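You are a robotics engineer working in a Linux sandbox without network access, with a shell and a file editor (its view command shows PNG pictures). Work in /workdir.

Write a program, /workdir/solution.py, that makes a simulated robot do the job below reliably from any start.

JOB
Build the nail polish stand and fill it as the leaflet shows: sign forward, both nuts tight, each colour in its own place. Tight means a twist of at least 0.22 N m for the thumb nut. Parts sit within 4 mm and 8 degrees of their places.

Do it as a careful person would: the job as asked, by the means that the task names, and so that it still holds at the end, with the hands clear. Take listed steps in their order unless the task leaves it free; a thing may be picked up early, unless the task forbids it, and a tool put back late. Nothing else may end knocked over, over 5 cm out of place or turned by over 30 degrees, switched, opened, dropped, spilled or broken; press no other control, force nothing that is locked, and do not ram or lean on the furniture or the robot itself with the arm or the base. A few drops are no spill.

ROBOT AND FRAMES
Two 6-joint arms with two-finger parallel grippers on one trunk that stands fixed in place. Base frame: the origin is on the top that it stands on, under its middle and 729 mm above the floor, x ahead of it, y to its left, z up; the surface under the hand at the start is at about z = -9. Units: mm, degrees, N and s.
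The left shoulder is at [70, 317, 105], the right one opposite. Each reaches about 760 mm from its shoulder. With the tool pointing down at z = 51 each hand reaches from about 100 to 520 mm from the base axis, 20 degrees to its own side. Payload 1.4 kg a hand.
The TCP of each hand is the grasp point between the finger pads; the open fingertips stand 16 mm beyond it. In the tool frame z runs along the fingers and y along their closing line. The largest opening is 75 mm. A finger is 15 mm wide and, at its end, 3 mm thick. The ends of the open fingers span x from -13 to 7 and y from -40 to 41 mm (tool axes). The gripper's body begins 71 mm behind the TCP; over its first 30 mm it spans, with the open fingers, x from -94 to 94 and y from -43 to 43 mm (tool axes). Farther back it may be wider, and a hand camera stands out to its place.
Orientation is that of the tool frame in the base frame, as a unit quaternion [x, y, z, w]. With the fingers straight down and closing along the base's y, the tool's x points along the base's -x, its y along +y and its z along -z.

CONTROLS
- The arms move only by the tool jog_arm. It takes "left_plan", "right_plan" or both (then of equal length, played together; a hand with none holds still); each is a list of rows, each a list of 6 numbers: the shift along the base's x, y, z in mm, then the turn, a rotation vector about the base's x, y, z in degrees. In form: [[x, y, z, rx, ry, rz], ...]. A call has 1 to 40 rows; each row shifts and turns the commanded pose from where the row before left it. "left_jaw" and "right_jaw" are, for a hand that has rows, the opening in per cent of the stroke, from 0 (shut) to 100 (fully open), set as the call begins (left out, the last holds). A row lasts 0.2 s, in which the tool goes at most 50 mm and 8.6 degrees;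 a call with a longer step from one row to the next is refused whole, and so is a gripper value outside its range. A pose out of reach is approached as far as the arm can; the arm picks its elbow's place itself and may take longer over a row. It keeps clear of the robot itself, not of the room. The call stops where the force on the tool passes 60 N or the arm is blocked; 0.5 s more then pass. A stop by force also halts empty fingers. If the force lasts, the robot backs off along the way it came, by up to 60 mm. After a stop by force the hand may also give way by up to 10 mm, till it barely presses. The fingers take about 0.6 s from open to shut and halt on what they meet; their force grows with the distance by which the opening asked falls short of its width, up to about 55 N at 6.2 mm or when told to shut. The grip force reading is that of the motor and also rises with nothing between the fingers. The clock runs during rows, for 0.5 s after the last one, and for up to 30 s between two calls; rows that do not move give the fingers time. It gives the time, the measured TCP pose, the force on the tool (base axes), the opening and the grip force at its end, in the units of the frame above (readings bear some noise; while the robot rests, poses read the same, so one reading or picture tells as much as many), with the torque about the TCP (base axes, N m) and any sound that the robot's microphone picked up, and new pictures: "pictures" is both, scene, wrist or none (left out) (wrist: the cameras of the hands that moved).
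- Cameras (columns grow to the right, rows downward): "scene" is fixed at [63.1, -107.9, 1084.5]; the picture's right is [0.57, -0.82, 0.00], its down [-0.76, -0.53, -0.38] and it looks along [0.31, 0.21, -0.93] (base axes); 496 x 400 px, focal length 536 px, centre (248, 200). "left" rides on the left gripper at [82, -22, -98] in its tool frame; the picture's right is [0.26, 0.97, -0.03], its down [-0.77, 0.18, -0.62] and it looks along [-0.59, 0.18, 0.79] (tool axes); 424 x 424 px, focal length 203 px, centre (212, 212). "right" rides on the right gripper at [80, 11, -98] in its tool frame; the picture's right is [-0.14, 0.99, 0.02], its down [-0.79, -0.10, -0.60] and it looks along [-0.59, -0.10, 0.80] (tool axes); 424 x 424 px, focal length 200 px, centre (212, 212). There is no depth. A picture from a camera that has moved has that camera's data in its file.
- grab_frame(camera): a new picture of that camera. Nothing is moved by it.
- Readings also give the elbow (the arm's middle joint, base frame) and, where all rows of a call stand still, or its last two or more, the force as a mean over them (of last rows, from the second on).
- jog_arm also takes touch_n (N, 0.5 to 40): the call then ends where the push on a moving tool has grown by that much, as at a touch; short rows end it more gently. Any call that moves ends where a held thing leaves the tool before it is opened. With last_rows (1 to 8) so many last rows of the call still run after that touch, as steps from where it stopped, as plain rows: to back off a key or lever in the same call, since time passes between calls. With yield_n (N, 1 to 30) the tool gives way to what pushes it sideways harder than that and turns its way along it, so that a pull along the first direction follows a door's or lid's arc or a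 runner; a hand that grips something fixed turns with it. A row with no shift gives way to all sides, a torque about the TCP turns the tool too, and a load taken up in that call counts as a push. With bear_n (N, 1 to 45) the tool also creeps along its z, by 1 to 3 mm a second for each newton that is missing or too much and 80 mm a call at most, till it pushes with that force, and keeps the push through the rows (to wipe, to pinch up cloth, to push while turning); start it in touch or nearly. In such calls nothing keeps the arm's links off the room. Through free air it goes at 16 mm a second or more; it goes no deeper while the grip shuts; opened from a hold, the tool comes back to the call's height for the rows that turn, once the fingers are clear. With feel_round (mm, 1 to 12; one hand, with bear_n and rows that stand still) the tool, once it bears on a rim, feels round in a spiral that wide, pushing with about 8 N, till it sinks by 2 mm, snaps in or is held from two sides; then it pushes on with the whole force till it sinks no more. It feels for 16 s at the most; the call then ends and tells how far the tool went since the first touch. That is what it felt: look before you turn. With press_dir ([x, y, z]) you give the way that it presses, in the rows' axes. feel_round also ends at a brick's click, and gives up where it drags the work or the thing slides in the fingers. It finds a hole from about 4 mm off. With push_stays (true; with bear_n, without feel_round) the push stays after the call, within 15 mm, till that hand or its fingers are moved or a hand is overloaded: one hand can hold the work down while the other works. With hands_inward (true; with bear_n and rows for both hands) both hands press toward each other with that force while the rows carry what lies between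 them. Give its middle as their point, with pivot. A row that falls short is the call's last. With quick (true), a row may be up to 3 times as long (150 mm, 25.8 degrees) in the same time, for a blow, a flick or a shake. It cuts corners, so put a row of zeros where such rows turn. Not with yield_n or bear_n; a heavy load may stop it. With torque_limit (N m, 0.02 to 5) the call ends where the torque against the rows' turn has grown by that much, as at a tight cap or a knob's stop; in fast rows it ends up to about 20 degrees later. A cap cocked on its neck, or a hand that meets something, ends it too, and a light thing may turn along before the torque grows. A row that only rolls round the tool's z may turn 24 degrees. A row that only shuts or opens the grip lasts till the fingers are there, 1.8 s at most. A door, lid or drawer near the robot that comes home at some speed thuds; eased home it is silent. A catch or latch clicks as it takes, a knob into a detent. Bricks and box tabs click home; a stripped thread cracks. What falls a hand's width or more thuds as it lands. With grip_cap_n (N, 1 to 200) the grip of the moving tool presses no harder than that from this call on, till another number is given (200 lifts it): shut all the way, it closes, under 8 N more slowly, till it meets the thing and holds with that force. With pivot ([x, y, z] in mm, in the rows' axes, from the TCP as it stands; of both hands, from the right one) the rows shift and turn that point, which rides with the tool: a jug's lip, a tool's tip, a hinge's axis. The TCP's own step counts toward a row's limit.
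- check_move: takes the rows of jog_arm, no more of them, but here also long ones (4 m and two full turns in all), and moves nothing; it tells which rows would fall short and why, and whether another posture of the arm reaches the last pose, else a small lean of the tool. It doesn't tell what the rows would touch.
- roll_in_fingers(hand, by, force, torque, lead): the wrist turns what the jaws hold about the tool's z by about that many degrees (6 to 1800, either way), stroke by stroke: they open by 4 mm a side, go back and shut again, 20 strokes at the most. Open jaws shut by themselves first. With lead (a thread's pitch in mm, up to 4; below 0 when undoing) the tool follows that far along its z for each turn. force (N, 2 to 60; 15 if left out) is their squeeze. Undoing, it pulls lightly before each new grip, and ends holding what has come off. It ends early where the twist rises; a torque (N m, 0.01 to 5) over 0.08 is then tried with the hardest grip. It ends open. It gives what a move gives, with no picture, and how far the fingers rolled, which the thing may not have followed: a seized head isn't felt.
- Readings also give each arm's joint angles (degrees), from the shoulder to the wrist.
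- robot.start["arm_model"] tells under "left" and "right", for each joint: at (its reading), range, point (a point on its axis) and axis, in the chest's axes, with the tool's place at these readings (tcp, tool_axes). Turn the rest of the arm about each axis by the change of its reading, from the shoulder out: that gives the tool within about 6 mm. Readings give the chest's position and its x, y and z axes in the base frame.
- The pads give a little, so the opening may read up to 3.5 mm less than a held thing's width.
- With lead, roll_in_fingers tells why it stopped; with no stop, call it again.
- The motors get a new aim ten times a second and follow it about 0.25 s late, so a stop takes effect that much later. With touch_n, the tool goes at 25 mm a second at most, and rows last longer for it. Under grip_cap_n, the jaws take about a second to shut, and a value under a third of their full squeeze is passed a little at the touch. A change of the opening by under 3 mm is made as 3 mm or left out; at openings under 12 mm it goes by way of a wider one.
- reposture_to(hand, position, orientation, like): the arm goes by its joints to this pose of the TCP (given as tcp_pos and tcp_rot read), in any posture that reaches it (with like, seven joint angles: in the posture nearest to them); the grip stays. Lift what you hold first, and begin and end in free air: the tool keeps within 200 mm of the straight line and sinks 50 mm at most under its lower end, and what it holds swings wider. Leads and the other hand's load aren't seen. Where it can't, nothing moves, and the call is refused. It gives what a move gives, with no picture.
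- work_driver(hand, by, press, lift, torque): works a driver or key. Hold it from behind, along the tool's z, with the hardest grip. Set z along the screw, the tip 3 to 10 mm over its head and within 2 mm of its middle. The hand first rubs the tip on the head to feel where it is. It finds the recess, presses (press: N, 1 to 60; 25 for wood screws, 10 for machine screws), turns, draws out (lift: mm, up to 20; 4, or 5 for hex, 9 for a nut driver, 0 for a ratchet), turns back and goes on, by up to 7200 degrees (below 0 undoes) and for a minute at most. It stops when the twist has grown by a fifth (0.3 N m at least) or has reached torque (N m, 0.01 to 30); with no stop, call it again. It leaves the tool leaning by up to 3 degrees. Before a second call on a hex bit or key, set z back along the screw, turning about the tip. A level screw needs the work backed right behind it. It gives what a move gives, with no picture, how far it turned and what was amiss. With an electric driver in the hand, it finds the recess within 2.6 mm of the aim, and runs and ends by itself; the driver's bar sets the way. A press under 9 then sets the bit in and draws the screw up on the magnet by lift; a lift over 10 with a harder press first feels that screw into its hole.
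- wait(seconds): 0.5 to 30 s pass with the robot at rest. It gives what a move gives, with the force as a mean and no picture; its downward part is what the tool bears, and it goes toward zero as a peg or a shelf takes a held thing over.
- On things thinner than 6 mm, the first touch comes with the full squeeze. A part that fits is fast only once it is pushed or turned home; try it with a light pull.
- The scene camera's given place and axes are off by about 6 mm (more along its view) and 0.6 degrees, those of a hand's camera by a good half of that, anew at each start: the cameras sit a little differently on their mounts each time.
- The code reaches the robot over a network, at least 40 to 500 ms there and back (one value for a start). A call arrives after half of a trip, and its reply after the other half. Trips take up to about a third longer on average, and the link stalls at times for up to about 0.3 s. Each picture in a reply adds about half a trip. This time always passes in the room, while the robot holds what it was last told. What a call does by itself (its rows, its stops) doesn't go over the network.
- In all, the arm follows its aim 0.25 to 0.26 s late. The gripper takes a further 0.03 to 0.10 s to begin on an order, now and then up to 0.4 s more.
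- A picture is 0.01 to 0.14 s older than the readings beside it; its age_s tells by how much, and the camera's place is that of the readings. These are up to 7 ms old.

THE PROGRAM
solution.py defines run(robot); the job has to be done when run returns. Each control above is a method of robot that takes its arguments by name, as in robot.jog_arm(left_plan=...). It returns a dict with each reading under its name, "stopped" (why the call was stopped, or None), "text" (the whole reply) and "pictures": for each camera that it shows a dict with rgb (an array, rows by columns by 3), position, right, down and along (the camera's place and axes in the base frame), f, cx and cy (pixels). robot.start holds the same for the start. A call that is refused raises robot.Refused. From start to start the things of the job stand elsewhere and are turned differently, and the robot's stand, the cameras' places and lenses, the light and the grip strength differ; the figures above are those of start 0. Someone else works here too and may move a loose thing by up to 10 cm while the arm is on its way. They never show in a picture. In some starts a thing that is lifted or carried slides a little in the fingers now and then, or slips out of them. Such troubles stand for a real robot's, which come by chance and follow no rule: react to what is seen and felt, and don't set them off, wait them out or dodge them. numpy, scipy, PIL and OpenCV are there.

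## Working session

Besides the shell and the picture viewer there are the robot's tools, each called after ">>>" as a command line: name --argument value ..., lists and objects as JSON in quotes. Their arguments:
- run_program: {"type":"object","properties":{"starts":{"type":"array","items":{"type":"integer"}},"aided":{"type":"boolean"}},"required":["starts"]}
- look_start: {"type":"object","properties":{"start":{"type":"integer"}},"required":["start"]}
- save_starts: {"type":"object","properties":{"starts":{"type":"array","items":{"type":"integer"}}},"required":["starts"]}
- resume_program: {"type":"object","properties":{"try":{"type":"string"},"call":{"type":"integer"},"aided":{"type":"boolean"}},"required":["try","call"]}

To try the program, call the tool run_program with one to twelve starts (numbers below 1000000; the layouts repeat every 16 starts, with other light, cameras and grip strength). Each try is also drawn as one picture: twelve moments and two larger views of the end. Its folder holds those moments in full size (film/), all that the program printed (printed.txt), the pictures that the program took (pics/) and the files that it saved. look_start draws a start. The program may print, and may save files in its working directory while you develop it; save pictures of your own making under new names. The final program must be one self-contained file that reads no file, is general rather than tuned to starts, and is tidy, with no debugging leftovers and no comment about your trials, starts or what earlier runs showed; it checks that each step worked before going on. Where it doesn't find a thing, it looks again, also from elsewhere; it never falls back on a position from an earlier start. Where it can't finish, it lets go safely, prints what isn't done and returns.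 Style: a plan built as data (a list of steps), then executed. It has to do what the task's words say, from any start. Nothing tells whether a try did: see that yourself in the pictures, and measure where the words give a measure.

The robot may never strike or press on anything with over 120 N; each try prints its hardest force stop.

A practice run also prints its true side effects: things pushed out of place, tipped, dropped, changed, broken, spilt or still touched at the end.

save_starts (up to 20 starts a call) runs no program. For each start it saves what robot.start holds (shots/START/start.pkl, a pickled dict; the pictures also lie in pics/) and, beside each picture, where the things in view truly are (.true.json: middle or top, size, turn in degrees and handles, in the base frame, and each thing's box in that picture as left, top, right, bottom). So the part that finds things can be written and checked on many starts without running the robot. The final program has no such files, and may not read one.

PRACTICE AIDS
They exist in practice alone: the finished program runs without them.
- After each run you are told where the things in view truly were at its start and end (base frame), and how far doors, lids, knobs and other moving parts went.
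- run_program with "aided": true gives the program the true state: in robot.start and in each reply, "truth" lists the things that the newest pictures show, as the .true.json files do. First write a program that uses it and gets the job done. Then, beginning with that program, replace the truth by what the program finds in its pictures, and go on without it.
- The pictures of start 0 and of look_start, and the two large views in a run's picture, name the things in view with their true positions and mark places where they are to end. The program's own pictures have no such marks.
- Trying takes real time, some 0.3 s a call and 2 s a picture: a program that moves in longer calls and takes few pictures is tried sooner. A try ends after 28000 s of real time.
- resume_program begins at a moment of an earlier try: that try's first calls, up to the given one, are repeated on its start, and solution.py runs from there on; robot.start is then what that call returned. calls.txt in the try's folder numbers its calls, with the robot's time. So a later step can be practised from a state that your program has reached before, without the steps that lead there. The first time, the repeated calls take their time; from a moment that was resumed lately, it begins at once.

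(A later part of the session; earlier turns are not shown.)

```bash
cd /workdir; cat src/job.py
```

```text
# ---------------------------------------------------------------- handling the parts

# Joint angles from which the two cameras together see the whole bench.
SURVEY = {"left": ((35, -17, 6, -10, 12, 38), (36, -2, -6, -8, 22, 78), (50, 4, -14, -8, -8, 95),
                   (32, -6, -2, -22, -10, -15), (50, -16, 3, -8, -25, -70), (19, 0, -6, -15, -40, -62),
                   (0, -35, 15, -8, 0, 0), (-21, -8, -1, -10, 32, 56), (-8, -2, -10, -10, -12, 88),
                   (-36, -14, 0, -8, 0, 6), (-42, -4, -3, -20, 25, 45), (4, -12, -2, -8, 14, -88)),
          "right": ((-20, -30, 12, -8, 4, 15), (-35, -5, -3, -14, 30, 50), (-25, -20, 6, -8, -10, 100),
                    (-9, -8, 0, -15, -24, -45), (15, -4, -8, -8, 12, -88), (4, 3, -11, -22, 0, 0),
                    (-18, -10, 2, -8, 40, 78), (35, -26, 9, -8, -6, -16), (40, -3, -4, -15, -35, -60),
                    (26, -4, -2, -27, 13, 20), (22, -2, -9, -8, -5, 75), (45, -11, -2, -10, -2, -5))}

# Where the kit lays out each kind of part, and the spots to look at for a part that is not there.
LAID_OUT = {"side": BOARD_AREA, "sign": BOARD_AREA, "shelf": BOARD_AREA,
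            "nut": ((-112, -370), (218, -110)), "bottle": ((-112, 60), (218, 400))}
SEARCH_SPOTS = [(x, y) for x in (-150, 0, 160) for y in (400, 240, 80, -80, -240, -400, -560, 540)]

# The points that enter a seat first, how deep they go, the part's pose against its seat as they enter,
# and the half width and the height of the space to be watched there.
Fit = collections.namedtuple("Fit", "feet depth entering watched", defaults=[pose(), (8, 2)])
FITS = {"side": Fit(((-73, 0, 0),), RAIL_TOP, pose((5, 0, 3.8), rot(-3 * EY))),
        "shelf": Fit(((0, -RAIL_Y, 0), (0, RAIL_Y, 0)), TAB_TOP),
        "sign": Fit(((0, -RAIL_Y, 0), (0, RAIL_Y, 0)), STUD_TOP - POST_TOP),
        "nut": Fit(((0, 0, 0),), STUD_TOP - THREAD_START, watched=(12, 2)),
        "bottle": Fit(((0, 0, 0),), SHELF_TOP - POCKET_FLOOR, watched=(13, 22))}
FULL_GRIP, BOTTLE_GRIP, RUNNING_GRIP = 200, 30, 16

# Twists in N m: at which a nut is felt to seat, the least that counts as tight with a margin, and the aim.
SEATING_TWIST, LEAST_TWIST, TIGHT_TWIST = 0.08, 0.28, 0.37


class Worker:
    def __init__(self, robot):
        self.scene = Scene(robot.start)
        self.drive = Drive(robot, self.scene)
        self.arms = [Arm(side, self.drive, self.scene) for side in SIDES]
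        self.arms[0].other, self.arms[1].other = self.arms[::-1]
        self.random = np.random.default_rng(0)
        self.colours, self.done = {}, set()
        self.last_seen = {name: np.mean(area, 0) for name, area in LAID_OUT.items()} | {"bottle": np.array([60, 390])}

    # ---- looking

    def survey(self):
        """Calibrate the arms and find the base and all loose parts."""
        shots = []
        if not self.scene.base:
            paths = {}
            for arm in self.arms:
                T = tool_at(arm.side, arm.q)
                across = cross(unit((T[:3, 3] - ARM_FOOT[arm.side]) * (1, 1, 0)), EZ)
                raised = [pose((*T[:2, 3], z), rot(across * lean) @ T[:3, :3]) for z, lean in ((170, 14), (225, 28))]
                paths[arm.side] = paced(arm.side, [arm.q] + [joints_for(arm.side, T)[0] for T in raised * int(T[2, 3] < 170)])
            self.drive.play(paths)
            for views in zip(*SURVEY.values()):
                shots += self.drive.play({side: paced(side, [self.drive.command[side], np.array(q, float)])
                                          for side, q in zip(SURVEY, views)}, look=SIDES)
            self.scene.calibrate(shots)
            for name, area in LAID_OUT.items():
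                self.scene.find(shots, name, area)
            self.scene.note_looks(shots, self.scene.things)
        self.find_missing(shots)

    def look_at(self, points, count=2, **wishes):
        """Shots of some points from different sides, by the free hands in turn."""
        shots = []
        for arm in sorted(self.arms, key=lambda arm: np.linalg.norm(ARM_FOOT[arm.side] - points[0])) * count:
            if len(shots) < count and not arm.held:
                view = arm.viewpoint(points, unlike=[shot.camera[:3, 3] for shot in shots], **wishes)
                if view is not None:
                    arm.other.go_home()
                    shots += arm.travel(view, look=[arm.side])
                    self.scene.align(shots[-1:])
                    show(self.scene, shots[-1:])  # DEV
        return shots

    def searches(self, name, survey):
        """Shots, with the area and the rest poses to be looked for in them, outward from where a part was last seen."""
        if survey:
            yield survey, LAID_OUT[name], [pose()]
        last, shots, reach = self.last_seen[name], [], 110 + SHAPES[name].radius
        for spot in [last] + sorted(np.array(SEARCH_SPOTS), key=lambda spot: np.linalg.norm(spot - last)):
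            log("search", name, spot)  # DEV
            points = apply(self.scene.bench, self.scene.ground((spot - 60, spot + 60), 60).reshape(-1, 3) + 12 * EZ)
            shots = shots[-9:] + self.look_at(points, 2 if shots else 3, elevation=60, reach=(220, 420))
            yield shots, (spot - reach, spot + reach), [pose()] + FALLEN[name]
        self.scene.mirages.clear()
        raise Failed("a %s is nowhere to be seen" % name)

    def find_missing(self, survey=()):
        """Search for each part that is not known."""
        scene = self.scene
        for name in filter(scene.missing, SHAPES):
            for shots, area, rests in self.searches(name, survey):
                doubts = 0
                for thing in scene.suspects(shots, name, area, rests, LYING_ANYHOW):
                    if scene.missing(name) and doubts < 2 and scene.merit(shots, thing, LYING_ANYHOW) > 0.47:
                        doubts += not self.confirm(thing, shots)
                if not scene.missing(name):
                    break

    def confirm(self, thing, shots):
        """Look at a suspected thing from close by, and take it up if it is there."""
        scene, suspected = self.scene, thing.T
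        scene.doubt(thing, LYING_ANYHOW)
        close = self.look_at([thing.middle], elevation=55, reach=(1.5 * thing.shape.radius + 100, 420))
        shots = close + nearest_shots(shots, thing.middle, 2)
        if not scene.refit(shots, thing, AT_REST, LEAST_SUPPORT[thing.name]):
            scene.things.remove(thing)
            scene.mirages.append(suspected)
            return False
        scene.track(shots, thing, LYING_ANYHOW)
        scene.note_looks(shots, [thing])
        log("found", thing.name, (inv(scene.base.T) @ thing.T)[:3, 3], thing.T[:3, 2], share(scene.support.get(thing, (0, 0))))  # DEV
        return True

    def lose(self, thing, point):
        """Forget a thing, so that it is searched for from this point."""
        self.scene.things.remove(thing)
        self.last_seen[thing.name] = apply(inv(self.scene.bench), point)[:2]

    def track(self, shots, thing, sigma):
        seen = self.scene.track(shots, thing, sigma)
        if not self.scene.stand_seen():
            raise Failed("the stand is not where it was")
        return seen

    def measure(self, thing, shots):
        """Measure a thing at rest, and make sure that those around it are still in their places."""
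        gone = self.scene.gone(shots, thing.T[:3, 3]) if self.track(shots, thing, AT_REST) else [thing]
        for lost in gone:
            self.lose(lost, lost.T[:3, 3])
        if gone:
            raise Failed("a %s is not where it was" % gone[0].name)

    def measure_held(self, arm, shots, within=np.inf):
        """Measure the thing in a hand; it must not have slipped by more than so many mm."""
        if arm.width < 2 or not self.track(shots, arm.held, IN_HAND):
            raise Failed("the %s is not seen in the hand" % arm.held.name)
        slip = difference(arm.held.T @ arm.grasp.T, pose())
        if np.linalg.norm(slip * (1, 1, 1, 0, 0.6, 0)) > within:
            log("SLIP", slip)  # DEV
            raise Failed("the %s slipped in the fingers" % arm.held.name)

    def read_leaflet(self):
        """Read which colour belongs in which pocket."""
        leaflet, readings = self.scene.bench @ LEAFLET_POSE, []
        for _ in range(3):
            points = apply(leaflet, np.vstack([PRINTED_RINGS, PRINTED_NUTS]) - EX)
            for shot in self.look_at(points, reach=(110, 260), facing=-leaflet[:3, 0]):
                if seen := printed_tones(shot, leaflet):
                    readings.append(seen[0])
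                    leaflet = seen[1]
                    log("leaflet", name_colours(seen[0], IN_PRINT), seen[0].round(2).tolist(), file="leaflet.txt")  # DEV
            if len(readings) > 1:
                names, misfit, lead = name_colours(np.median(readings, 0), IN_PRINT)
                if misfit < 0.6 and lead > 0.015 and sum(name_colours(seen, IN_PRINT)[0] == names for seen in readings) > 1:
                    self.colours = dict(zip(POCKETS, names))
                    return
        raise Failed("the leaflet's colours are not clear")

    def watch(self, arm, points, tools):
        """Bring the other hand's camera to where it sees these points while this hand goes through some poses."""
        solids = [solid for T in tools for solid in arm.solids(arm.calibration.readings_for(T))] + arm.solids()
        view = arm.other.viewpoint(points, solids, [(tools[0] @ arm.calibration.mount)[:3, 3]], 30)
        if view is None:
            arm.other.go_home()
        elif view is not arm.other.q:
            arm.other.travel(view)

    # ---- moving parts

    def plan_hops(self, things, seat):
        """The part among these that is best brought to a seat, and the hops that bring it there."""
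        choices = []
        for thing in things:
            room = self.arms[0].room([thing])
            start = InHand(self.arms[SIDES.index(thing.holder)]) if thing.holder else Station(thing, thing.T, room, TILTS_TO_TAKE)
            end = Station(thing, self.scene.on_stand(*seat), room, TILTS_TO_FIT)
            choices.append((thing, [best_hop(self.arms, start, end)], start, end))
        best = min(choices, key=lambda choice: cost_of(choice[1]))[:2]
        for thing, _, start, end in sorted(choices, key=lambda choice: choice[0].T[0, 3]):
            if cost_of(best[1]) > 7.5 and len(best[1]) == 1:
                stops = (Station(thing, T, end.room) for T in self.scene.free_places(thing, self.random))
                best = min(best, (thing, best_hops(self.arms, start, end, stops) or [None]), key=lambda choice: cost_of(choice[1]))
        if not all(best[1]):
            raise Failed("no grip brings the %s to its place" % things[0].name)
        log("hops", [(h.arm.side, round(h.cost, 1), h.grip.T[:3, 3], h.grip.T[:3, 2], (inv(self.scene.base.T) @ h.goal)[:3, 3]) for h in best[1]])  # DEV
        return best

    def take(self, thing, hop):
        """Grip a part and lift it; if it slips at that, set it back."""
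        arm, scene = hop.arm, self.scene

        def at_grip(out=0.0):
            return shifted(thing.T @ hop.take.turn @ hop.grip.T, hop.take.away * out)

        arm.balked.append(at_grip())
        shots = arm.travel(at_grip(1), hop.grip.opening, [arm.side])
        self.measure(thing, shots)
        if thing.name == "bottle":
            named = scene.bottles_by_colour()
            scene.note_looks(shots, [thing])
            if named != scene.bottles_by_colour():
                raise Failed("the bottle shows another colour from close by")
        arm.settle(at_grip(0.9), hop.take.away, 2.5)
        arm.grasp, arm.way_out = hop.grip, hop.take.away
        self.measure(thing, arm.move(shifted(at_grip(), 3 * unit(hop.take.away)), 6, look=[arm.side]))
        arm.settle(at_grip(), hop.take.away)
        arm.grip(0, grip_cap_n=BOTTLE_GRIP if thing.name == "bottle" else FULL_GRIP)
        log("gripped", arm.width, self.drive.reply[arm.side + "_finger_force"], difference(arm.tool, at_grip()))  # DEV
        if abs(arm.width - hop.grip.width + 0.6) > 3:
            raise Failed("the fingers missed the " + thing.name)
        arm.balked.pop()
        origin, taken_at = thing.T @ hop.take.turn, arm.tool
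        along_pads = difference(inv(taken_at) @ at_grip(), pose()) * (1, 0, 1, 0, 1, 0)
        thing.T, thing.holder, arm.held = nudged(pose(), along_pads) @ inv(hop.grip.T), arm.side, thing
        scene.doubt(thing, IN_HAND)
        arm.lift(LIFT, 4)
        try:
            self.measure_held(arm, arm.look(), 6)
        except Failed:
            if arm.width > 2:
                lowest = min(apply(arm.tool @ thing.T, thing.shape.edges[:, :3])[:, 2] - apply(origin, thing.shape.edges[:, :3])[:, 2].min())
                arm.move(pose((*taken_at[:2, 3], arm.tool[2, 3] - lowest - 2), taken_at[:3, :3]), 3, touching=True)
                arm.move(arm.carrying(origin, -2), 3, touching=True)
                self.release(arm, origin)
            raise
        arm.way_out = None

    def release(self, arm, T, look=()):
        """Let go of the held thing at about this pose, draw back and see where it is."""
        thing = arm.held
        thing.T, thing.holder, arm.held = T, None, None
        self.scene.doubt(thing, AT_REST)
        arm.grip(arm.width + 6)
        self.measure(thing, self.draw_back(arm, look or [arm.side]))
        log("released", difference(thing.T, T))  # DEV

    def draw_back(self, arm, look=()):
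        """Open the fingers and take them away from what is between them."""
        way, arm.way_out = arm.way_out, None
        arm.grip(arm.grasp.opening)
        return arm.move(shifted(arm.tool, way), 7, look=look)

    def set_down(self, thing, hop):
        """Stand the held thing on the board."""
        arm, goal = hop.arm, hop.goal @ hop.leave.turn
        self.measure_held(arm, arm.travel(arm.carrying(goal, LIFT - 3), look=[arm.side]), 8)
        arm.way_out = hop.leave.away
        arm.move(arm.carrying(goal, 5), 5)
        for press in (3, 6, 9):
            self.measure_held(arm, arm.move(arm.carrying(goal, -press), 2.5, touching=True, look=[arm.side]))
            log("set down", difference(arm.tool @ thing.T, goal))  # DEV
            if (arm.tool @ thing.T - goal)[2, 3] < 1.5:
                break
        self.release(arm, hop.goal)

    def enter(self, thing, hop):
        """Peck at a seat till the part's feet are in it; gives the correction of the aim and the last height."""
        arm, fit, scene = hop.arm, FITS[thing.name], self.scene

        def entering():
            return shifted(scene.true_seat(thing.name, hop.goal, fit) @ fit.entering @ hop.leave.turn, EZ * fit.depth)

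        def dip(high, low, **options):
            return arm.dip(*(arm.carrying(nudged(entering(), aim), height) for height in (high, low)), **options)

        aim, press = np.r_[-7 * (thing.name == "shelf") * hop.goal[:3, 0], 0, 0, 0], 4.0
        half, high = fit.watched
        points = [apply(hop.goal, foot) + (x, y, fit.depth + z) for foot in fit.feet
                  for x, y, z in itertools.product((-half, half), (-half, half), {2, high})]
        above = arm.carrying(nudged(hop.goal @ hop.leave.turn, aim), LIFT)
        arm.travel(above)
        self.watch(arm, points, [arm.carrying(hop.goal @ hop.leave.turn)])
        if np.linalg.norm(difference(arm.tool, above)) > 25:
            arm.travel(above)
        self.measure_held(arm, self.drive.play({}, look=SIDES), 7)
        arm.way_out = hop.leave.away
        if aim.any():
            dip(9, 4)
        aim[:] = 0
        self.measure_held(arm, dip(6, 2.5, look=SIDES), 7)
        for attempt in range(10):
            scene.shaken()
            self.measure_held(arm, dip(4.5, -press, touching=True, look=SIDES), 9)
            miss = apply(arm.tool @ thing.T, fit.feet) - apply(entering(), fit.feet)
            log("peck", (miss @ hop.goal[:3, :3]).ravel(), difference(arm.tool @ thing.T, entering())[3:], aim, press)  # DEV
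            if miss[:, 2].max() < -2 and np.abs(miss[:, :2]).max() < 3.5:
                return aim, fit.depth - press
            turned = difference(arm.tool @ thing.T, entering())[3:] * (0.3, 0.3, thing.name in ("side", "shelf", "sign"))
            aim -= max(0.3, 1 / (attempt + 1.6)) * np.r_[miss.mean(0)[:2], 0, turned]
            press = min(press + (miss[:, 2].min() > 0.6 or miss[:, 2].mean() < 1.5 - press) * 1.5, 9)
        raise Failed("the %s does not go in" % thing.name)

    def fit(self, thing, hop):
        """Set the held part into its seat."""
        arm, fit = hop.arm, FITS[thing.name]
        aim, height = self.enter(thing, hop)
        seat = nudged(self.scene.true_seat(thing.name, hop.goal, fit), aim)
        level = pose(-fit.entering[0, 3] * EX)
        ways = [(fit.entering, height), (level @ pose((0, 0, fit.entering[2, 3]), fit.entering[:3, :3]), height),
                (level, max(height - 3, -2.5)), (pose(), -2.5)]
        for press, within in ((4, 2.2), (6, 2.5), (8, 3), (0, 0.4 * fit.depth)):
            ways = [arm.carrying(seat @ T @ hop.leave.turn, z) for T, z in ways]
            self.scene.shaken()
            path = [q for a, b in zip(ways, ways[1:]) for q in arm.line(a, b, 2)]
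            self.measure_held(arm, arm.follow(path, touching=True, look=SIDES))
            left = apply(inv(seat) @ arm.tool @ thing.T, [*fit.feet, -np.array(fit.feet[0])])[:, 2]
            log("home", left, difference(arm.tool @ thing.T, seat @ hop.leave.turn))  # DEV
            if left.max() < within:
                self.scene.shaken()
                return self.release(arm, self.scene.true_seat(thing.name, hop.goal, fit), SIDES)
            ways = [(pose((x, y, 0)), -press) for x, y in ((0, 0), (4, 0), (0, 4), (-4, 0), (0, -4), (0, 0))]
        raise Failed("the %s does not go home" % thing.name)

    def sits_in(self, thing, seat):
        off = inv(self.scene.on_stand(*seat)) @ thing.T
        return np.linalg.norm(apply(off, thing.shape.centre) - thing.shape.centre) < 3.6 and off[2, 2] > math.cos(math.radians(5))

    def place(self, name, seat):
        """Bring a part to its seat; a bottle has to be of the colour that the leaflet shows there."""
        self.find_missing()
        goal = self.scene.on_stand(*seat)
        things = [self.scene.bottles_by_colour()[self.colours[seat]]] if name == "bottle" else self.scene.all(name, loose=True)
        begun = [thing for thing in things if thing.holder or np.linalg.norm((thing.T - goal)[:3, 3]) < 40]
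        for arm in self.arms:
            if arm.held and arm.held not in things:
                self.put_away(arm)
        thing, hops = self.plan_hops(begun or things, seat)
        thing.seat = None
        for hop in hops:
            if thing.holder:
                hop.arm.grasp = hop.grip
            else:
                self.take(thing, hop)
            (self.fit if hop is hops[-1] or name == "side" else self.set_down)(thing, hop)
        if not self.sits_in(thing, seat):
            self.measure(thing, self.look_at([thing.middle], reach=(2 * thing.shape.radius + 80, 420)))
        if not self.sits_in(thing, seat):
            raise Failed("the %s does not sit right" % name)
        thing.seat = seat

    def check_sign(self):
        """See that the lettering faces the front."""
        sign, = self.scene.all("sign")
        points = apply(sign.T, [(-4, y, z) for y in (-50, 50) for z in (10, 38)])
        if not self.scene.face_sign(self.look_at(points, 1, elevation=25, facing=-sign.T[:3, 0]), sign):
            sign.seat = None
            raise Failed("the sign faces the back")

    def tighten(self, seat):
        """Run a nut down its stud in a grip that slips once it seats, then draw it up in a firm one."""
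        scene, nut = self.scene, next(nut for nut in self.scene.all("nut") if nut.seat == seat)
        low = pose(apply(scene.base.T, (*seat[:2], POST_TOP + SIGN_BAR)))
        ease, arm, grip, first = best_stroke(self.arms, shifted(low, 1.5 * EZ), self.arms[0].room([nut]))
        log("stroke", ease, arm.side, grip.T[:3, 2], first)  # DEV
        if ease < 0:
            raise Failed("no hand can turn the nut")

        def at(angle, height=1.5):
            return pose(nut.T[:3, 3] + EZ * height, rot(EZ * (first - angle))) @ grip.T

        def angle_now():
            return wrap(first - yaw_of(arm.tool @ inv(grip.T)))

        def swing(start, end, step, height=1.5, pause=0, **options):
            angles = [start] * pause + list(np.linspace(start, end, math.ceil(abs(end - start) / step) + 1))
            return arm.follow([arm.calibration.readings_for(at(angle, height)) for angle in angles], **options)

        def let_go(end, look):
            shots = swing(angle_now(), end, 8, pause=3, opening=grip.opening, look=look)
            if shots:
                scene.shaken(0.6)
                self.measure(nut, shots)
                log("nut", (inv(low) @ nut.T)[:3, 3])  # DEV

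        def twist_now():
            return self.drive.reply[arm.side + "_torque"][2] - np.median(idles)

        def draw_up(press):
            """Turn on while the nut resists; gives the twist that it has taken, and whether the stand turned along."""
            yaw, twists, slid = yaw_of(scene.base.T), [0], False
            for angle in np.arange(0, STROKE - 4, 4):
                swing(angle, angle + 4, 2, 1.5 - press, touching=True)
                twists.append(twist_now())
                if twists[-1] > 2 * SEATING_TWIST:
                    scene.shaken(3)
                    scene.track(self.drive.play({}, look=SIDES), nut, AT_REST)
                    slid = abs(yaw_of(scene.base.T) - yaw) > 1.2
                log("twist", angle, twists[-1], yaw_of(scene.base.T) - yaw, arm.width, self.drive.command[arm.side] - arm.q)  # DEV
                if slid or np.mean(twists[-2:]) > TIGHT_TWIST or angle > 6 and max(twists[-2:]) < SEATING_TWIST:
                    break
            return np.convolve(twists, (0.5, 0.5)).max(), slid

        arm.travel(at(STROKE / 2, 20), grip.opening)
        self.watch(arm, apply(nut.T, [(x, y, 8) for x in (-14, 14) for y in (-14, 14)]), [at(a) for a in (0, STROKE / 2, STROKE)])
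        self.measure(nut, arm.travel(at(STROKE / 2, 18), look=SIDES))
        arm.settle(at(STROKE / 2, 16), EZ, 2)
        arm.grasp, arm.way_out = grip, EZ * 20
        arm.move(at(STROKE / 2, 2.5), 5)
        idles, press = [0.07] * 3, 0
        for stroke in range(45):
            let_go(0, SIDES * (stroke % 4 == 0))
            nearly_down = nut.T[2, 3] - low[2, 3] < 1 or stroke > 22 or idles[-1] - np.median(idles) > SEATING_TWIST
            arm.grip(0, grip_cap_n=FULL_GRIP if nearly_down else RUNNING_GRIP)
            if abs(arm.width - grip.width) > 3.5:
                raise Failed("the fingers missed the nut")
            twist, slid = draw_up(press) if nearly_down else (0, False)
            if twist > (LEAST_TWIST if slid else TIGHT_TWIST):
                break
            press = min(press + 7 * slid, 21)
            if twist < 2 * SEATING_TWIST:
                with contextlib.suppress(Stopped):
                    swing(angle_now() + 2, STROKE, 7.5, 0 if stroke < 3 else 1, touching=True, grip_cap_n=RUNNING_GRIP)
                idles.append(self.drive.reply[arm.side + "_torque"][2])
                log("idle", idles[-1], arm.width, self.drive.reply[arm.side + "_finger_force"])  # DEV
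                nut.T = shifted(nut.T, -EZ * PITCH * STROKE / 360)
        else:
            raise Failed("the nut does not come tight")
        let_go(STROKE / 2, SIDES)
        self.measure(nut, self.draw_back(arm, SIDES))
        log("nut", (inv(low) @ nut.T)[:3, 3])  # DEV
        if nut.T[2, 3] - low[2, 3] > 3:
            raise Failed("the nut is tight before it is down")
        print("A nut is tight at %.2f N m." % twist)

    def inspect(self):
        """See that every part sits in its seat and every bottle has its pocket's colour."""
        scene = self.scene
        scene.shaken(1)
        shots = self.look_at(apply(scene.base.T, np.add(POCKETS, (-15, 0, 25))), reach=(220, 420), facing=-scene.base.T[:3, 0])
        scene.note_looks(shots, scene.all("bottle"))
        colours = {bottle: colour for colour, bottle in scene.bottles_by_colour().items()}
        for bottle, colour in colours.items():
            self.measure(bottle, shots)
            log("inspect", colour, self.colours[bottle.seat], difference(bottle.T, scene.on_stand(*bottle.seat))[:3])  # DEV
            if colour != self.colours[bottle.seat] or not self.sits_in(bottle, bottle.seat):
                bottle.seat = None
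        amiss = [thing.name for thing in scene.things if not (thing.seat and (thing.name == "nut" or self.sits_in(thing, thing.seat)))]
        if amiss:
            raise Failed("a %s is not in its place" % amiss[0])

    # ---- getting out of trouble

    def recover(self):
        """Bring both hands back into free air, and note what they have lost."""
        for arm in self.arms:
            if arm.held and arm.width < 2:
                self.lose(arm.held, apply(arm.tool, arm.held.middle))
                arm.held = None
            if arm.way_out is not None and arm.held:
                arm.way_out = None
                arm.lift(LIFT - 4, 4)
            elif arm.way_out is not None:
                self.draw_back(arm)
        if not self.scene.stand_seen():
            corners = apply(self.scene.base.T, list(itertools.product((-90, 90), (-120, 120), (10,))))
            self.scene.find_stand(self.look_at(corners, 4, elevation=55, reach=(340, 460)))

    def put_away(self, arm):
        """Set the held thing down in a free place."""
        thing, start = arm.held, InHand(arm)
        stops = (Station(thing, T, arm.room()) for T in self.scene.free_places(thing, self.random, 40))
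        hop = min((best_hop(self.arms, start, stop) for stop in stops), key=lambda hop: cost_of([hop]), default=None)
        if hop is None:
            raise Failed("there is no free place for the " + thing.name)
        arm.grasp = hop.grip
        (self.fit if thing.name == "side" else self.set_down)(thing, hop)

    def stand_clear(self):
        for arm in self.arms:
            if arm.held:
                self.put_away(arm)
        for arm in sorted(self.arms, key=lambda arm: -arm.tool[2, 3]):
            arm.go_home()


# ---------------------------------------------------------------- the plan

Step = collections.namedtuple("Step", "words action arguments", defaults=[()])
ROWS = ("back", "middle", "front")
PLAN = [
    Step("find the parts", Worker.survey),
    *[Step("fit the %s side" % side, Worker.place, ("side", seat)) for side, seat in zip(SIDES, SEATS["side"])],
    Step("read the colours from the leaflet", Worker.read_leaflet),
    *[Step("fit the %s shelf" % row, Worker.place, ("shelf", seat)) for row, seat in zip(ROWS, SEATS["shelf"])][::-1],
    Step("fit the sign", Worker.place, ("sign", SEATS["sign"][0])),
    Step("check that the sign faces forward", Worker.check_sign),
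    *[step for side, seat in zip(SIDES, SEATS["nut"])
      for step in (Step("put on the %s nut" % side, Worker.place, ("nut", seat)),
                   Step("tighten the %s nut" % side, Worker.tighten, (seat,)))],
    *[Step("fill pocket %d of the %s row" % (k % 4 + 1, ROWS[k // 4]), Worker.place, ("bottle", pocket))
      for k, pocket in enumerate(POCKETS)],
    Step("check the filled stand", Worker.inspect),
]
LAST_STEP = Step("take the hands clear", Worker.stand_clear)
MOST_ATTEMPTS = 7


def attempt(robot, worker, step):
    """Carry out a step; gives whether it worked."""
    checkpoint(worker)  # DEV
    log("STEP", step.words)  # DEV
    try:
        worker.recover()
        step.action(worker, *step.arguments)
    except (Failed, robot.Refused) as trouble:
        print("Trying to %s: %s." % (step.words, trouble))
        log("FAILED", trouble)  # DEV
        return False
    return True


def steps_left(worker):
    filled = {(thing.name, thing.seat) for thing in worker.scene.things}
    return [step for step in PLAN if not (step.arguments in filled if step.action is Worker.place else step.words in worker.done)]


def carry_out(robot, worker):
    attempts = collections.Counter()
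    while (steps := steps_left(worker)) and attempts[steps[0]] < MOST_ATTEMPTS:
        attempts[steps[0]] += 1
        if attempt(robot, worker, steps[0]):
            worker.done.add(steps[0].words)
    if not any(attempt(robot, worker, LAST_STEP) for _ in range(3)):
        steps.append(LAST_STEP)
    print("Not done: %s." % "; ".join(step.words for step in steps) if steps else "The stand is built and filled.")


def run(robot):
    carry_out(robot, Worker(robot))
```

```bash
cd /workdir; cat src/arms.py src/kin.py
```

```text
# ---------------------------------------------------------------- driving the joints

STIFFNESS = np.radians([80, 80, 80, 10, 10, 10]) * 1000  # N mm for each degree
FULLY_OPEN = 75.0


class Failed(Exception):
    """A step did not work out."""


class Stopped(Failed):
    """The robot ended a move early."""


def tool_at(side, q):
    return chain(side, q)[-1]


def paced(side, waypoints, millimetres=40.0, degrees=6.5):
    """Joint angles, row by row, along straight lines between waypoints, easing in and out."""
    rows = []
    for a, b in zip(waypoints, waypoints[1:]):
        poses = [tool_at(side, a + (b - a) * t) for t in np.linspace(0, 1, 6)]
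        steps = np.array([difference(B, A) for A, B in zip(poses, poses[1:])]).reshape(-1, 2, 3)
        need = 5 * (np.linalg.norm(steps, axis=2) / (millimetres, degrees)).max()
        shares = np.ones(1) if need < 0.3 else np.r_[0.3, np.ones(math.ceil(max(need - 0.6, 0))), 0.3]
        rows += [a + (b - a) * t for t in np.cumsum(shares) / shares.sum()]
    return rows


class Friction:
    """By how much each joint trails its command: a bias, a lag against its way of turning and a sag with reach."""

    def __init__(self):
        self.state = np.c_[np.zeros(6), [0.28, 0.48, 0.5, 0.4, 0.48, 0.46], [0, -0.4, -0.1, 0, 0, 0]]
        self.covariance = np.tile(np.diag([0.15 ** 2, 0.12 ** 2, 0.2 ** 2]), (6, 1, 1))
        self.way = np.zeros(6)

    def _terms(self, q):
        return np.c_[np.ones(6), self.way, np.full(6, (q[1] - 5) / 30)]

    def lead(self, q, turn):
        """How far the command has to lead the joints after they turn by this much more."""
        self.way = np.clip(self.way + turn / 0.15, -1, 1)
        return (self.state * self._terms(q)).sum(1)

    def learn(self, q, lag, turned):
        self.covariance[:, 0, 0] += 0.02 ** 2 + 0.0008 * min(turned.max(), 40)
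        self.covariance[:, 1, 1] += 0.01 ** 2
        for joint in np.flatnonzero((turned > 0.3) & (np.abs(self.way) == 1)):
            row = self._terms(q)[joint]
            gain = self.covariance[joint] @ row / (row @ self.covariance[joint] @ row + 0.2 ** 2)
            self.state[joint] += gain * np.clip(lag[joint] - row @ self.state[joint], -1, 1)
            self.covariance[joint] -= np.outer(gain, row @ self.covariance[joint])


class Drive:
    """The robot's controls in terms of joint angles, with what was last commanded and read."""

    def __init__(self, robot, scene):
        self.robot, self.scene = robot, scene
        self.q = {side: read_joints(robot.start, side) for side in SIDES}
        self.command = dict(self.q)
        self._note(robot.start)

    def _note(self, reply):
        self.reply = reply
        for side in SIDES:
            q = read_joints(reply, side)
            if np.abs(q - self.q[side]).max() > 0.3:
                self.scene.arm_moved(side, np.abs(q - self.q[side]).max())
            self.q[side] = q

    def play(self, paths, opening=None, look=(), **options):
        """Command rows of joint angles for one or both arms; gives the shots of the cameras in look."""
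        paths = {side: [self.command[side]] + list(paths.get(side, [])) for side in {*paths, *look}}
        rows = []
        for k in range(1, max(map(len, paths.values())) + bool(look)):
            steps = np.array([difference(*(tool_at(side, path[min(n, len(path) - 1)]) for n in (k, k - 1)))
                              for side, path in paths.items()])
            pieces = int((np.linalg.norm(steps.reshape(-1, 2, 3), axis=2) / (49, 8.5)).max()) + 1
            rows += [steps / pieces] * pieces
        for side, width in (opening or {}).items():
            options[side + "_jaw"] = float(np.clip(100 * width / FULLY_OPEN, 0, 100))
        for first in range(0, len(rows), 40):
            for n, side in enumerate(paths):
                options[side + "_plan"] = [row[n].round(4).tolist() for row in rows[first:first + 40]]
            if look and first + 40 >= len(rows):
                options["pictures"] = "wrist"
            self._note(self.robot.jog_arm(**options))
            if self.reply["stopped"]:
                self.command.update({side: self.q[side] for side in paths})
                raise Stopped(self.reply["stopped"])
        self.command.update({side: path[-1] for side, path in paths.items()})
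        return [Shot(self.reply, side, self.scene.calibration) for side in look]


# ---------------------------------------------------------------- one arm among the things

HOME = {"left": np.array([30.0, -28, 6, -14, 0, 0]), "right": np.array([-10.0, -28, 6, -14, 0, 0])}
LEVERS = np.radians([450, 450, 400, 280, 200, 130])  # mm that the hand goes for each degree
TRAVEL_GAP = 16.0


class Arm:
    def __init__(self, side, drive, scene):
        self.side, self.drive, self.scene = side, drive, scene
        self.calibration = scene.calibration[side]
        self.friction = Friction()
        self.random = np.random.default_rng(len(side))
        self.held = self.other = self.grasp = self.way_out = None
        self.balked = []

    @property
    def q(self):
        return self.drive.q[self.side]

    @property
    def width(self):
        return self.drive.reply[self.side + "_width"]

    @property
    def tool(self):
        return self.calibration.tool(self.q)[0]

    def carrying(self, T, height=0.0):
        """The tool pose that brings the held thing so far above a pose."""
        return shifted(T, EZ * height) @ inv(self.held.T)

    def solids(self, q=None):
        solids = arm_solids(self.calibration, self.q if q is None else q, self.width)
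        return solids + ([(self.held.shape, solids[-1][1] @ self.held.T)] if self.held else [])

    def room(self, without=(), more=()):
        """What the arm must keep clear of, apart from the other arm."""
        things = [(thing.shape, thing.T) for thing in self.scene.things if not thing.holder and thing not in without]
        feet = [(LINK_SHAPES[0], calibration.foot) for calibration in self.scene.calibration.values()]
        return Obstacles(things + self.scene.fixtures + feet + list(more))

    def balls(self, width=None):
        balls = hand_balls(self.width if width is None else width, self.calibration.mount)
        return np.vstack([balls, moved_balls(self.held.T, self.held.shape.balls())]) if self.held else balls

    def gap(self, q, room, balls):
        frames = self.calibration.frames(q)
        links = np.vstack([moved_balls(frames[link], some) for link, some in LINK_BALLS.items()])
        return min(room.gap(moved_balls(frames[-1], balls)), room.gap(links))

    def route(self, goal, width=None):
        """Waypoints from here to the goal that keep clear of everything."""
        room, balls = self.room(more=self.other.solids()), self.balls(width)
        ends = np.array([self.q, goal])
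        end_gaps = np.array([self.gap(q, room, balls) for q in ends])

        def spare(q):
            wanted = min(TRAVEL_GAP, (end_gaps - 1.5 + 0.06 * np.linalg.norm((q - ends) * LEVERS, axis=1)).min())
            return self.gap(q, room, balls) - wanted

        @functools.lru_cache(None)
        def is_free(i, j):
            length, gone = np.abs(nodes[j] - nodes[i]) @ LEVERS, 3.0
            while gone < length:
                left = spare(nodes[i] + (nodes[j] - nodes[i]) * gone / length)
                if left < 0:
                    return False
                gone += 8 + left
            return True

        def scattered(count):
            """Joint angles straight above both ends, then such as lie around those found so far."""
            if count and len(nodes) == 2:
                for q, height in itertools.product(ends, (15, 32, 52, 75, 100)):
                    yield self.calibration.roughly_for(shifted(self.calibration.tool(q)[0], EZ * height))[0]
            for _ in range(count):
                a, b = (nodes[k] for k in self.random.integers(min(len(nodes), 30), size=2))
                spread = self.random.normal((0, -12, -8, 0, 0, 0), (8, 8, 8, 10, 12, 15)) * self.random.uniform(0.2, 1.4)
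                yield a + (b - a) * max(0, self.random.uniform(-0.5, 0.5)) + spread

        nodes = list(ends)
        for count in (0, 40, 80, 160):
            for q in scattered(count):
                q = np.clip(q, JOINT_LOW + 2, JOINT_HIGH - 2)
                if q[2] > -55 and spare(q) > 0:
                    nodes.append(q)
            lengths = spatial.distance.squareform(spatial.distance.pdist(np.array(nodes) * LEVERS)) + 60
            for _ in range(3 * len(nodes)):
                before = sparse.csgraph.dijkstra(lengths, indices=0, return_predecessors=True)[1]
                if before[1] < 0:
                    break
                way = [1]
                while way[0]:
                    way.insert(0, before[way[0]])
                blocked = next((pair for pair in zip(way, way[1:]) if not is_free(*sorted(pair))), None)
                if blocked is None:
                    return [nodes[i] for i in way]
                lengths[blocked] = lengths[blocked[::-1]] = 0
        raise Failed("the %s arm has no free way" % self.side)

    def follow(self, path, opening=None, look=(), touching=False, **options):
        """Go along joint readings."""
        passed = [self.q] + path
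        commands = [q + self.friction.lead(q, q - before) for before, q in zip(passed, path)]
        shots = self.drive.play({self.side: commands}, None if opening is None else {self.side: opening}, look, **options)
        if not touching:
            log("fr", self.side[0], *self.q, *(commands[-1] - self.q), *self.friction.way, *(path[-1] - self.q), *(path[-1] - passed[max(len(passed) - 4, 0)]), file="friction.txt")  # DEV
            self.friction.learn(self.q, commands[-1] - self.q, np.ptp(passed, axis=0))
        return shots

    def travel(self, goal, opening=None, look=()):
        """Go through free air to joint readings or to a tool pose."""
        goal = self.calibration.readings_for(goal) if np.ndim(goal) == 2 else goal
        width = max(self.width, opening or 0)
        if self.gap(goal, Obstacles(self.other.solids()), self.balls(width)) < 20:
            self.other.go_home()
        try:
            waypoints = self.route(goal, width)
        except Failed:
            self.other.go_home()
            waypoints = self.route(goal, width)
        log("travel", self.side, goal, len(waypoints))  # DEV
        return self.follow(paced(self.side, waypoints, 28 if self.held else 36), opening, look)

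    def go_home(self):
        if np.abs(self.q - HOME[self.side]).max() > 3:
            self.follow(paced(self.side, self.route(HOME[self.side])))

    def line(self, start, end, step):
        """Joint readings along the straight way between two tool poses."""
        change = difference(end, start)
        count = math.ceil(max(np.linalg.norm(change[:3]) / step, np.linalg.norm(change[3:]) / 4, 0.1))
        return [self.calibration.readings_for(nudged(start, change * k / count)) for k in range(1, count + 1)]

    def move(self, T, step=12.0, **options):
        return self.follow(self.line(self.tool, T, step), **options)

    def lift(self, height, step):
        """Go straight up, and once more if friction keeps the hand back."""
        goal = shifted(self.tool, EZ * height)
        self.move(goal, step)
        short = goal[2, 3] - self.tool[2, 3]
        if short > 4:
            self.move(shifted(goal, EZ * min(short, 10)), step)

    def dip(self, start, end, **options):
        """Go back to one pose and from there to another, so that every joint's friction is known."""
        top, rest = self.calibration.readings_for(start), self.line(start, end, 2.5)
        return self.follow([top, top + 0.4 * np.sign(top - rest[-1]), top] + rest, **options)

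    def settle(self, T, away, within=1.3):
        """Come to a tool pose from a little way off, till the TCP is within so many mm of it."""
        for attempt in range(6):
            log("  settle", difference(self.tool, T))  # DEV
            if np.linalg.norm(difference(self.tool, T)[:3] * (1, 1, 0.6)) < within + 0.2 * attempt:
                break
            self.dip(shifted(T, 4 * unit(away)), T)
        if np.linalg.norm(difference(self.tool, T)[:3]) > within + 3.5:
            raise Failed("the %s hand does not get there" % self.side)

    def misgiving(self, T):
        """The extra cost of a grip like those that have not worked."""
        return sum(6 * math.exp(-np.sum((difference(T, other) / 28) ** 2)) for other in self.balked)

    def grip(self, opening, look=(), **options):
        """Move the fingers while the arm keeps its command."""
        return self.drive.play({self.side: [self.drive.command[self.side]]}, {self.side: opening}, look, **options)

    def look(self):
        return self.drive.play({}, look=[self.side])

    def viewpoint(self, points, others=(), unlike=(), elevation=40.0, reach=(120, 420), facing=(0, 0, 0)):
        """Joint readings from which the camera sees the points well, from another side than the eyes in unlike."""
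        points = np.asarray(points, float)
        middle, room, balls = points.mean(0), self.room(more=others), self.balls()
        blockers = [(thing.shape, thing.T) for thing in self.scene.things if not thing.holder] + list(others)
        mount, tools, choices = self.calibration.mount, [self.tool], []
        heading = math.degrees(math.atan2(*(middle - ARM_FOOT[self.side])[1::-1]))
        for yaw, lean, roll, far, x, y in self.random.uniform((-130, -25, -45, reach[0], -0.5, -0.75),
                                                              (130, 75, 45, reach[1], 0.5, -0.1), (2000, 6)):
            R = hand_turn(heading + yaw, lean, roll)
            tools.append(pose(middle - R @ apply(mount, far * unit((x, y, 1))), R))
        for T in tools:
            q, margin = (self.q, 99) if T is tools[0] else self.calibration.roughly_for(T)
            if margin > 3:
                camera = T @ mount
                local, toward = apply(inv(camera), points), unit(camera[:3, 3] - middle)
                framed = (np.abs(local[:, :2] / np.maximum(local[:, 2:], 1) - (0, -0.42)) < (0.8, 0.45)).all(1)
                cost = (max(np.linalg.norm(local.mean(0)), reach[0]) / 100 + abs(math.degrees(math.asin(toward[2])) - elevation) / 25
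                        + 6 * (1 - framed.mean()) + sum(2.5 * (toward @ unit(eye - middle)) ** 4 for eye in unlike)
                        - 4 * toward @ facing + np.abs(q - self.q).max() / 200 + 0.6 * (q is not self.q))
                choices.append((cost, q, camera[:3, 3]))
        best = (np.inf, None)
        for cost, q, eye in sorted(choices, key=lambda choice: choice[0]):
            if cost < best[0] and self.gap(q, room, balls) > 24:
                best = min(best, (cost + 4 * hidden(eye, points, blockers, 1).mean(), q), key=lambda choice: choice[0])
        return best[1]
import collections
import contextlib
import functools
import itertools
import math
import time

import cv2
import numpy as np
from scipy import linalg, ndimage, optimize, sparse, spatial
from scipy.spatial.transform import Rotation

# ---------------------------------------------------------------- poses

EX, EY, EZ = np.eye(3)


def rot(vector):
    """Rotation matrix of a rotation vector given in degrees."""
    return cv2.Rodrigues(np.radians(np.asarray(vector, float)))[0]


def rotvec(matrix):
    """Rotation vector, in degrees, of a rotation matrix or a pose."""
    return Rotation.from_matrix(matrix[:3, :3]).as_rotvec(degrees=True)


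def pose(position=(0, 0, 0), rotation=None):
    result = np.eye(4)
    result[:3, 3] = position
    if rotation is not None:
        result[:3, :3] = rotation
    return result


def inv(T):
    return pose(-T[:3, :3].T @ T[:3, 3], T[:3, :3].T)


def apply(T, points):
    return np.asarray(points, float) @ T[:3, :3].T + T[:3, 3]


def shifted(T, shift):
    return pose(T[:3, 3] + shift, T[:3, :3])


def unit(vector):
    return np.asarray(vector, float) / max(np.linalg.norm(vector), 1e-12)


def wrap(angle, period=360.0):
    return (angle + period / 2) % period - period / 2


def yaw_of(T):
    return math.degrees(math.atan2(T[1, 0] - T[0, 1], T[0, 0] + T[1, 1]))


def hand_turn(yaw, lean=0.0, roll=0.0):
    """Tool axes: fingers down, leaning away from the camera by lean, then turned by yaw."""
    return rot(EZ * yaw) @ rot(EX * roll) @ rot(-EY * lean) @ np.diag([-1.0, 1.0, -1.0])


# ---------------------------------------------------------------- arm kinematics

ARM_FOOT = {"left": np.array([60.0, 300.0, 105.0]), "right": np.array([60.0, -300.0, 105.0])}
JOINT_SIGN = {"left": np.array([-1, 1, 1, 1, 1, 1.0]), "right": np.array([1, 1, 1, 1, -1, -1.0])}
JOINT_ZERO = np.array([0, 0, 90, 90, 90, 0.0])
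JOINT_LOW = np.array([-148, -88, -88, -178, -88, -118.0])
JOINT_HIGH = np.array([148, 118, 85, -2, 88, 118.0])
JOINT_AXES = (EZ, EY, EY, EY, EX, EZ)
LINKS = np.array([[20, 0, 0], [0, 0, 264], [245, 0, 60], [0, 0, -74], [0, 0, 0], [-44, 0, -166.3]])


def chain(side, q):
    """Poses of the six links, each at its joint, and of the tool."""
    T, frames = pose(ARM_FOOT[side]), []
    for angle, axis, link in zip(q, JOINT_AXES, LINKS):
        T = T @ pose(rotation=rot(axis * angle))
        frames.append(T)
        T = T @ pose(link)
    return frames + [T @ pose(rotation=hand_turn(0))]


def joints_for(side, T):
    """Joint angles for a tool pose, and how much farther the arm could stretch."""
    R = T[:3, :3] @ np.diag([-1.0, 1.0, -1.0])
    wrist = T[:3, 3] - R @ LINKS[5] - ARM_FOOT[side]
    swing = math.atan2(wrist[1], wrist[0])
    M = rot(-EZ * math.degrees(swing)) @ R
    pitch = math.atan2(M[0, 2], M[2, 2])
    q5 = math.asin(max(-1.0, min(1.0, -M[1, 2])))
    q6 = math.atan2(M[1, 0], M[1, 1])
    out = math.hypot(wrist[0], wrist[1]) + 74 * math.sin(pitch) - 20
    up = wrist[2] + 74 * math.cos(pitch)
    upper, fore, span = 264.0, math.hypot(245, 60), math.hypot(out, up)
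    spare = upper + fore - 6 - span
    span = max(30.0, min(span, upper + fore - 0.01))
    q2 = math.atan2(out, up) - math.acos((upper ** 2 + span ** 2 - fore ** 2) / (2 * upper * span))
    bend = math.acos((span ** 2 - upper ** 2 - fore ** 2) / (2 * upper * fore))
    q3 = bend - math.atan2(245, 60)
    q = np.degrees([swing, q2, q3, pitch - q2 - q3, q5, q6])
    return q, spare
```

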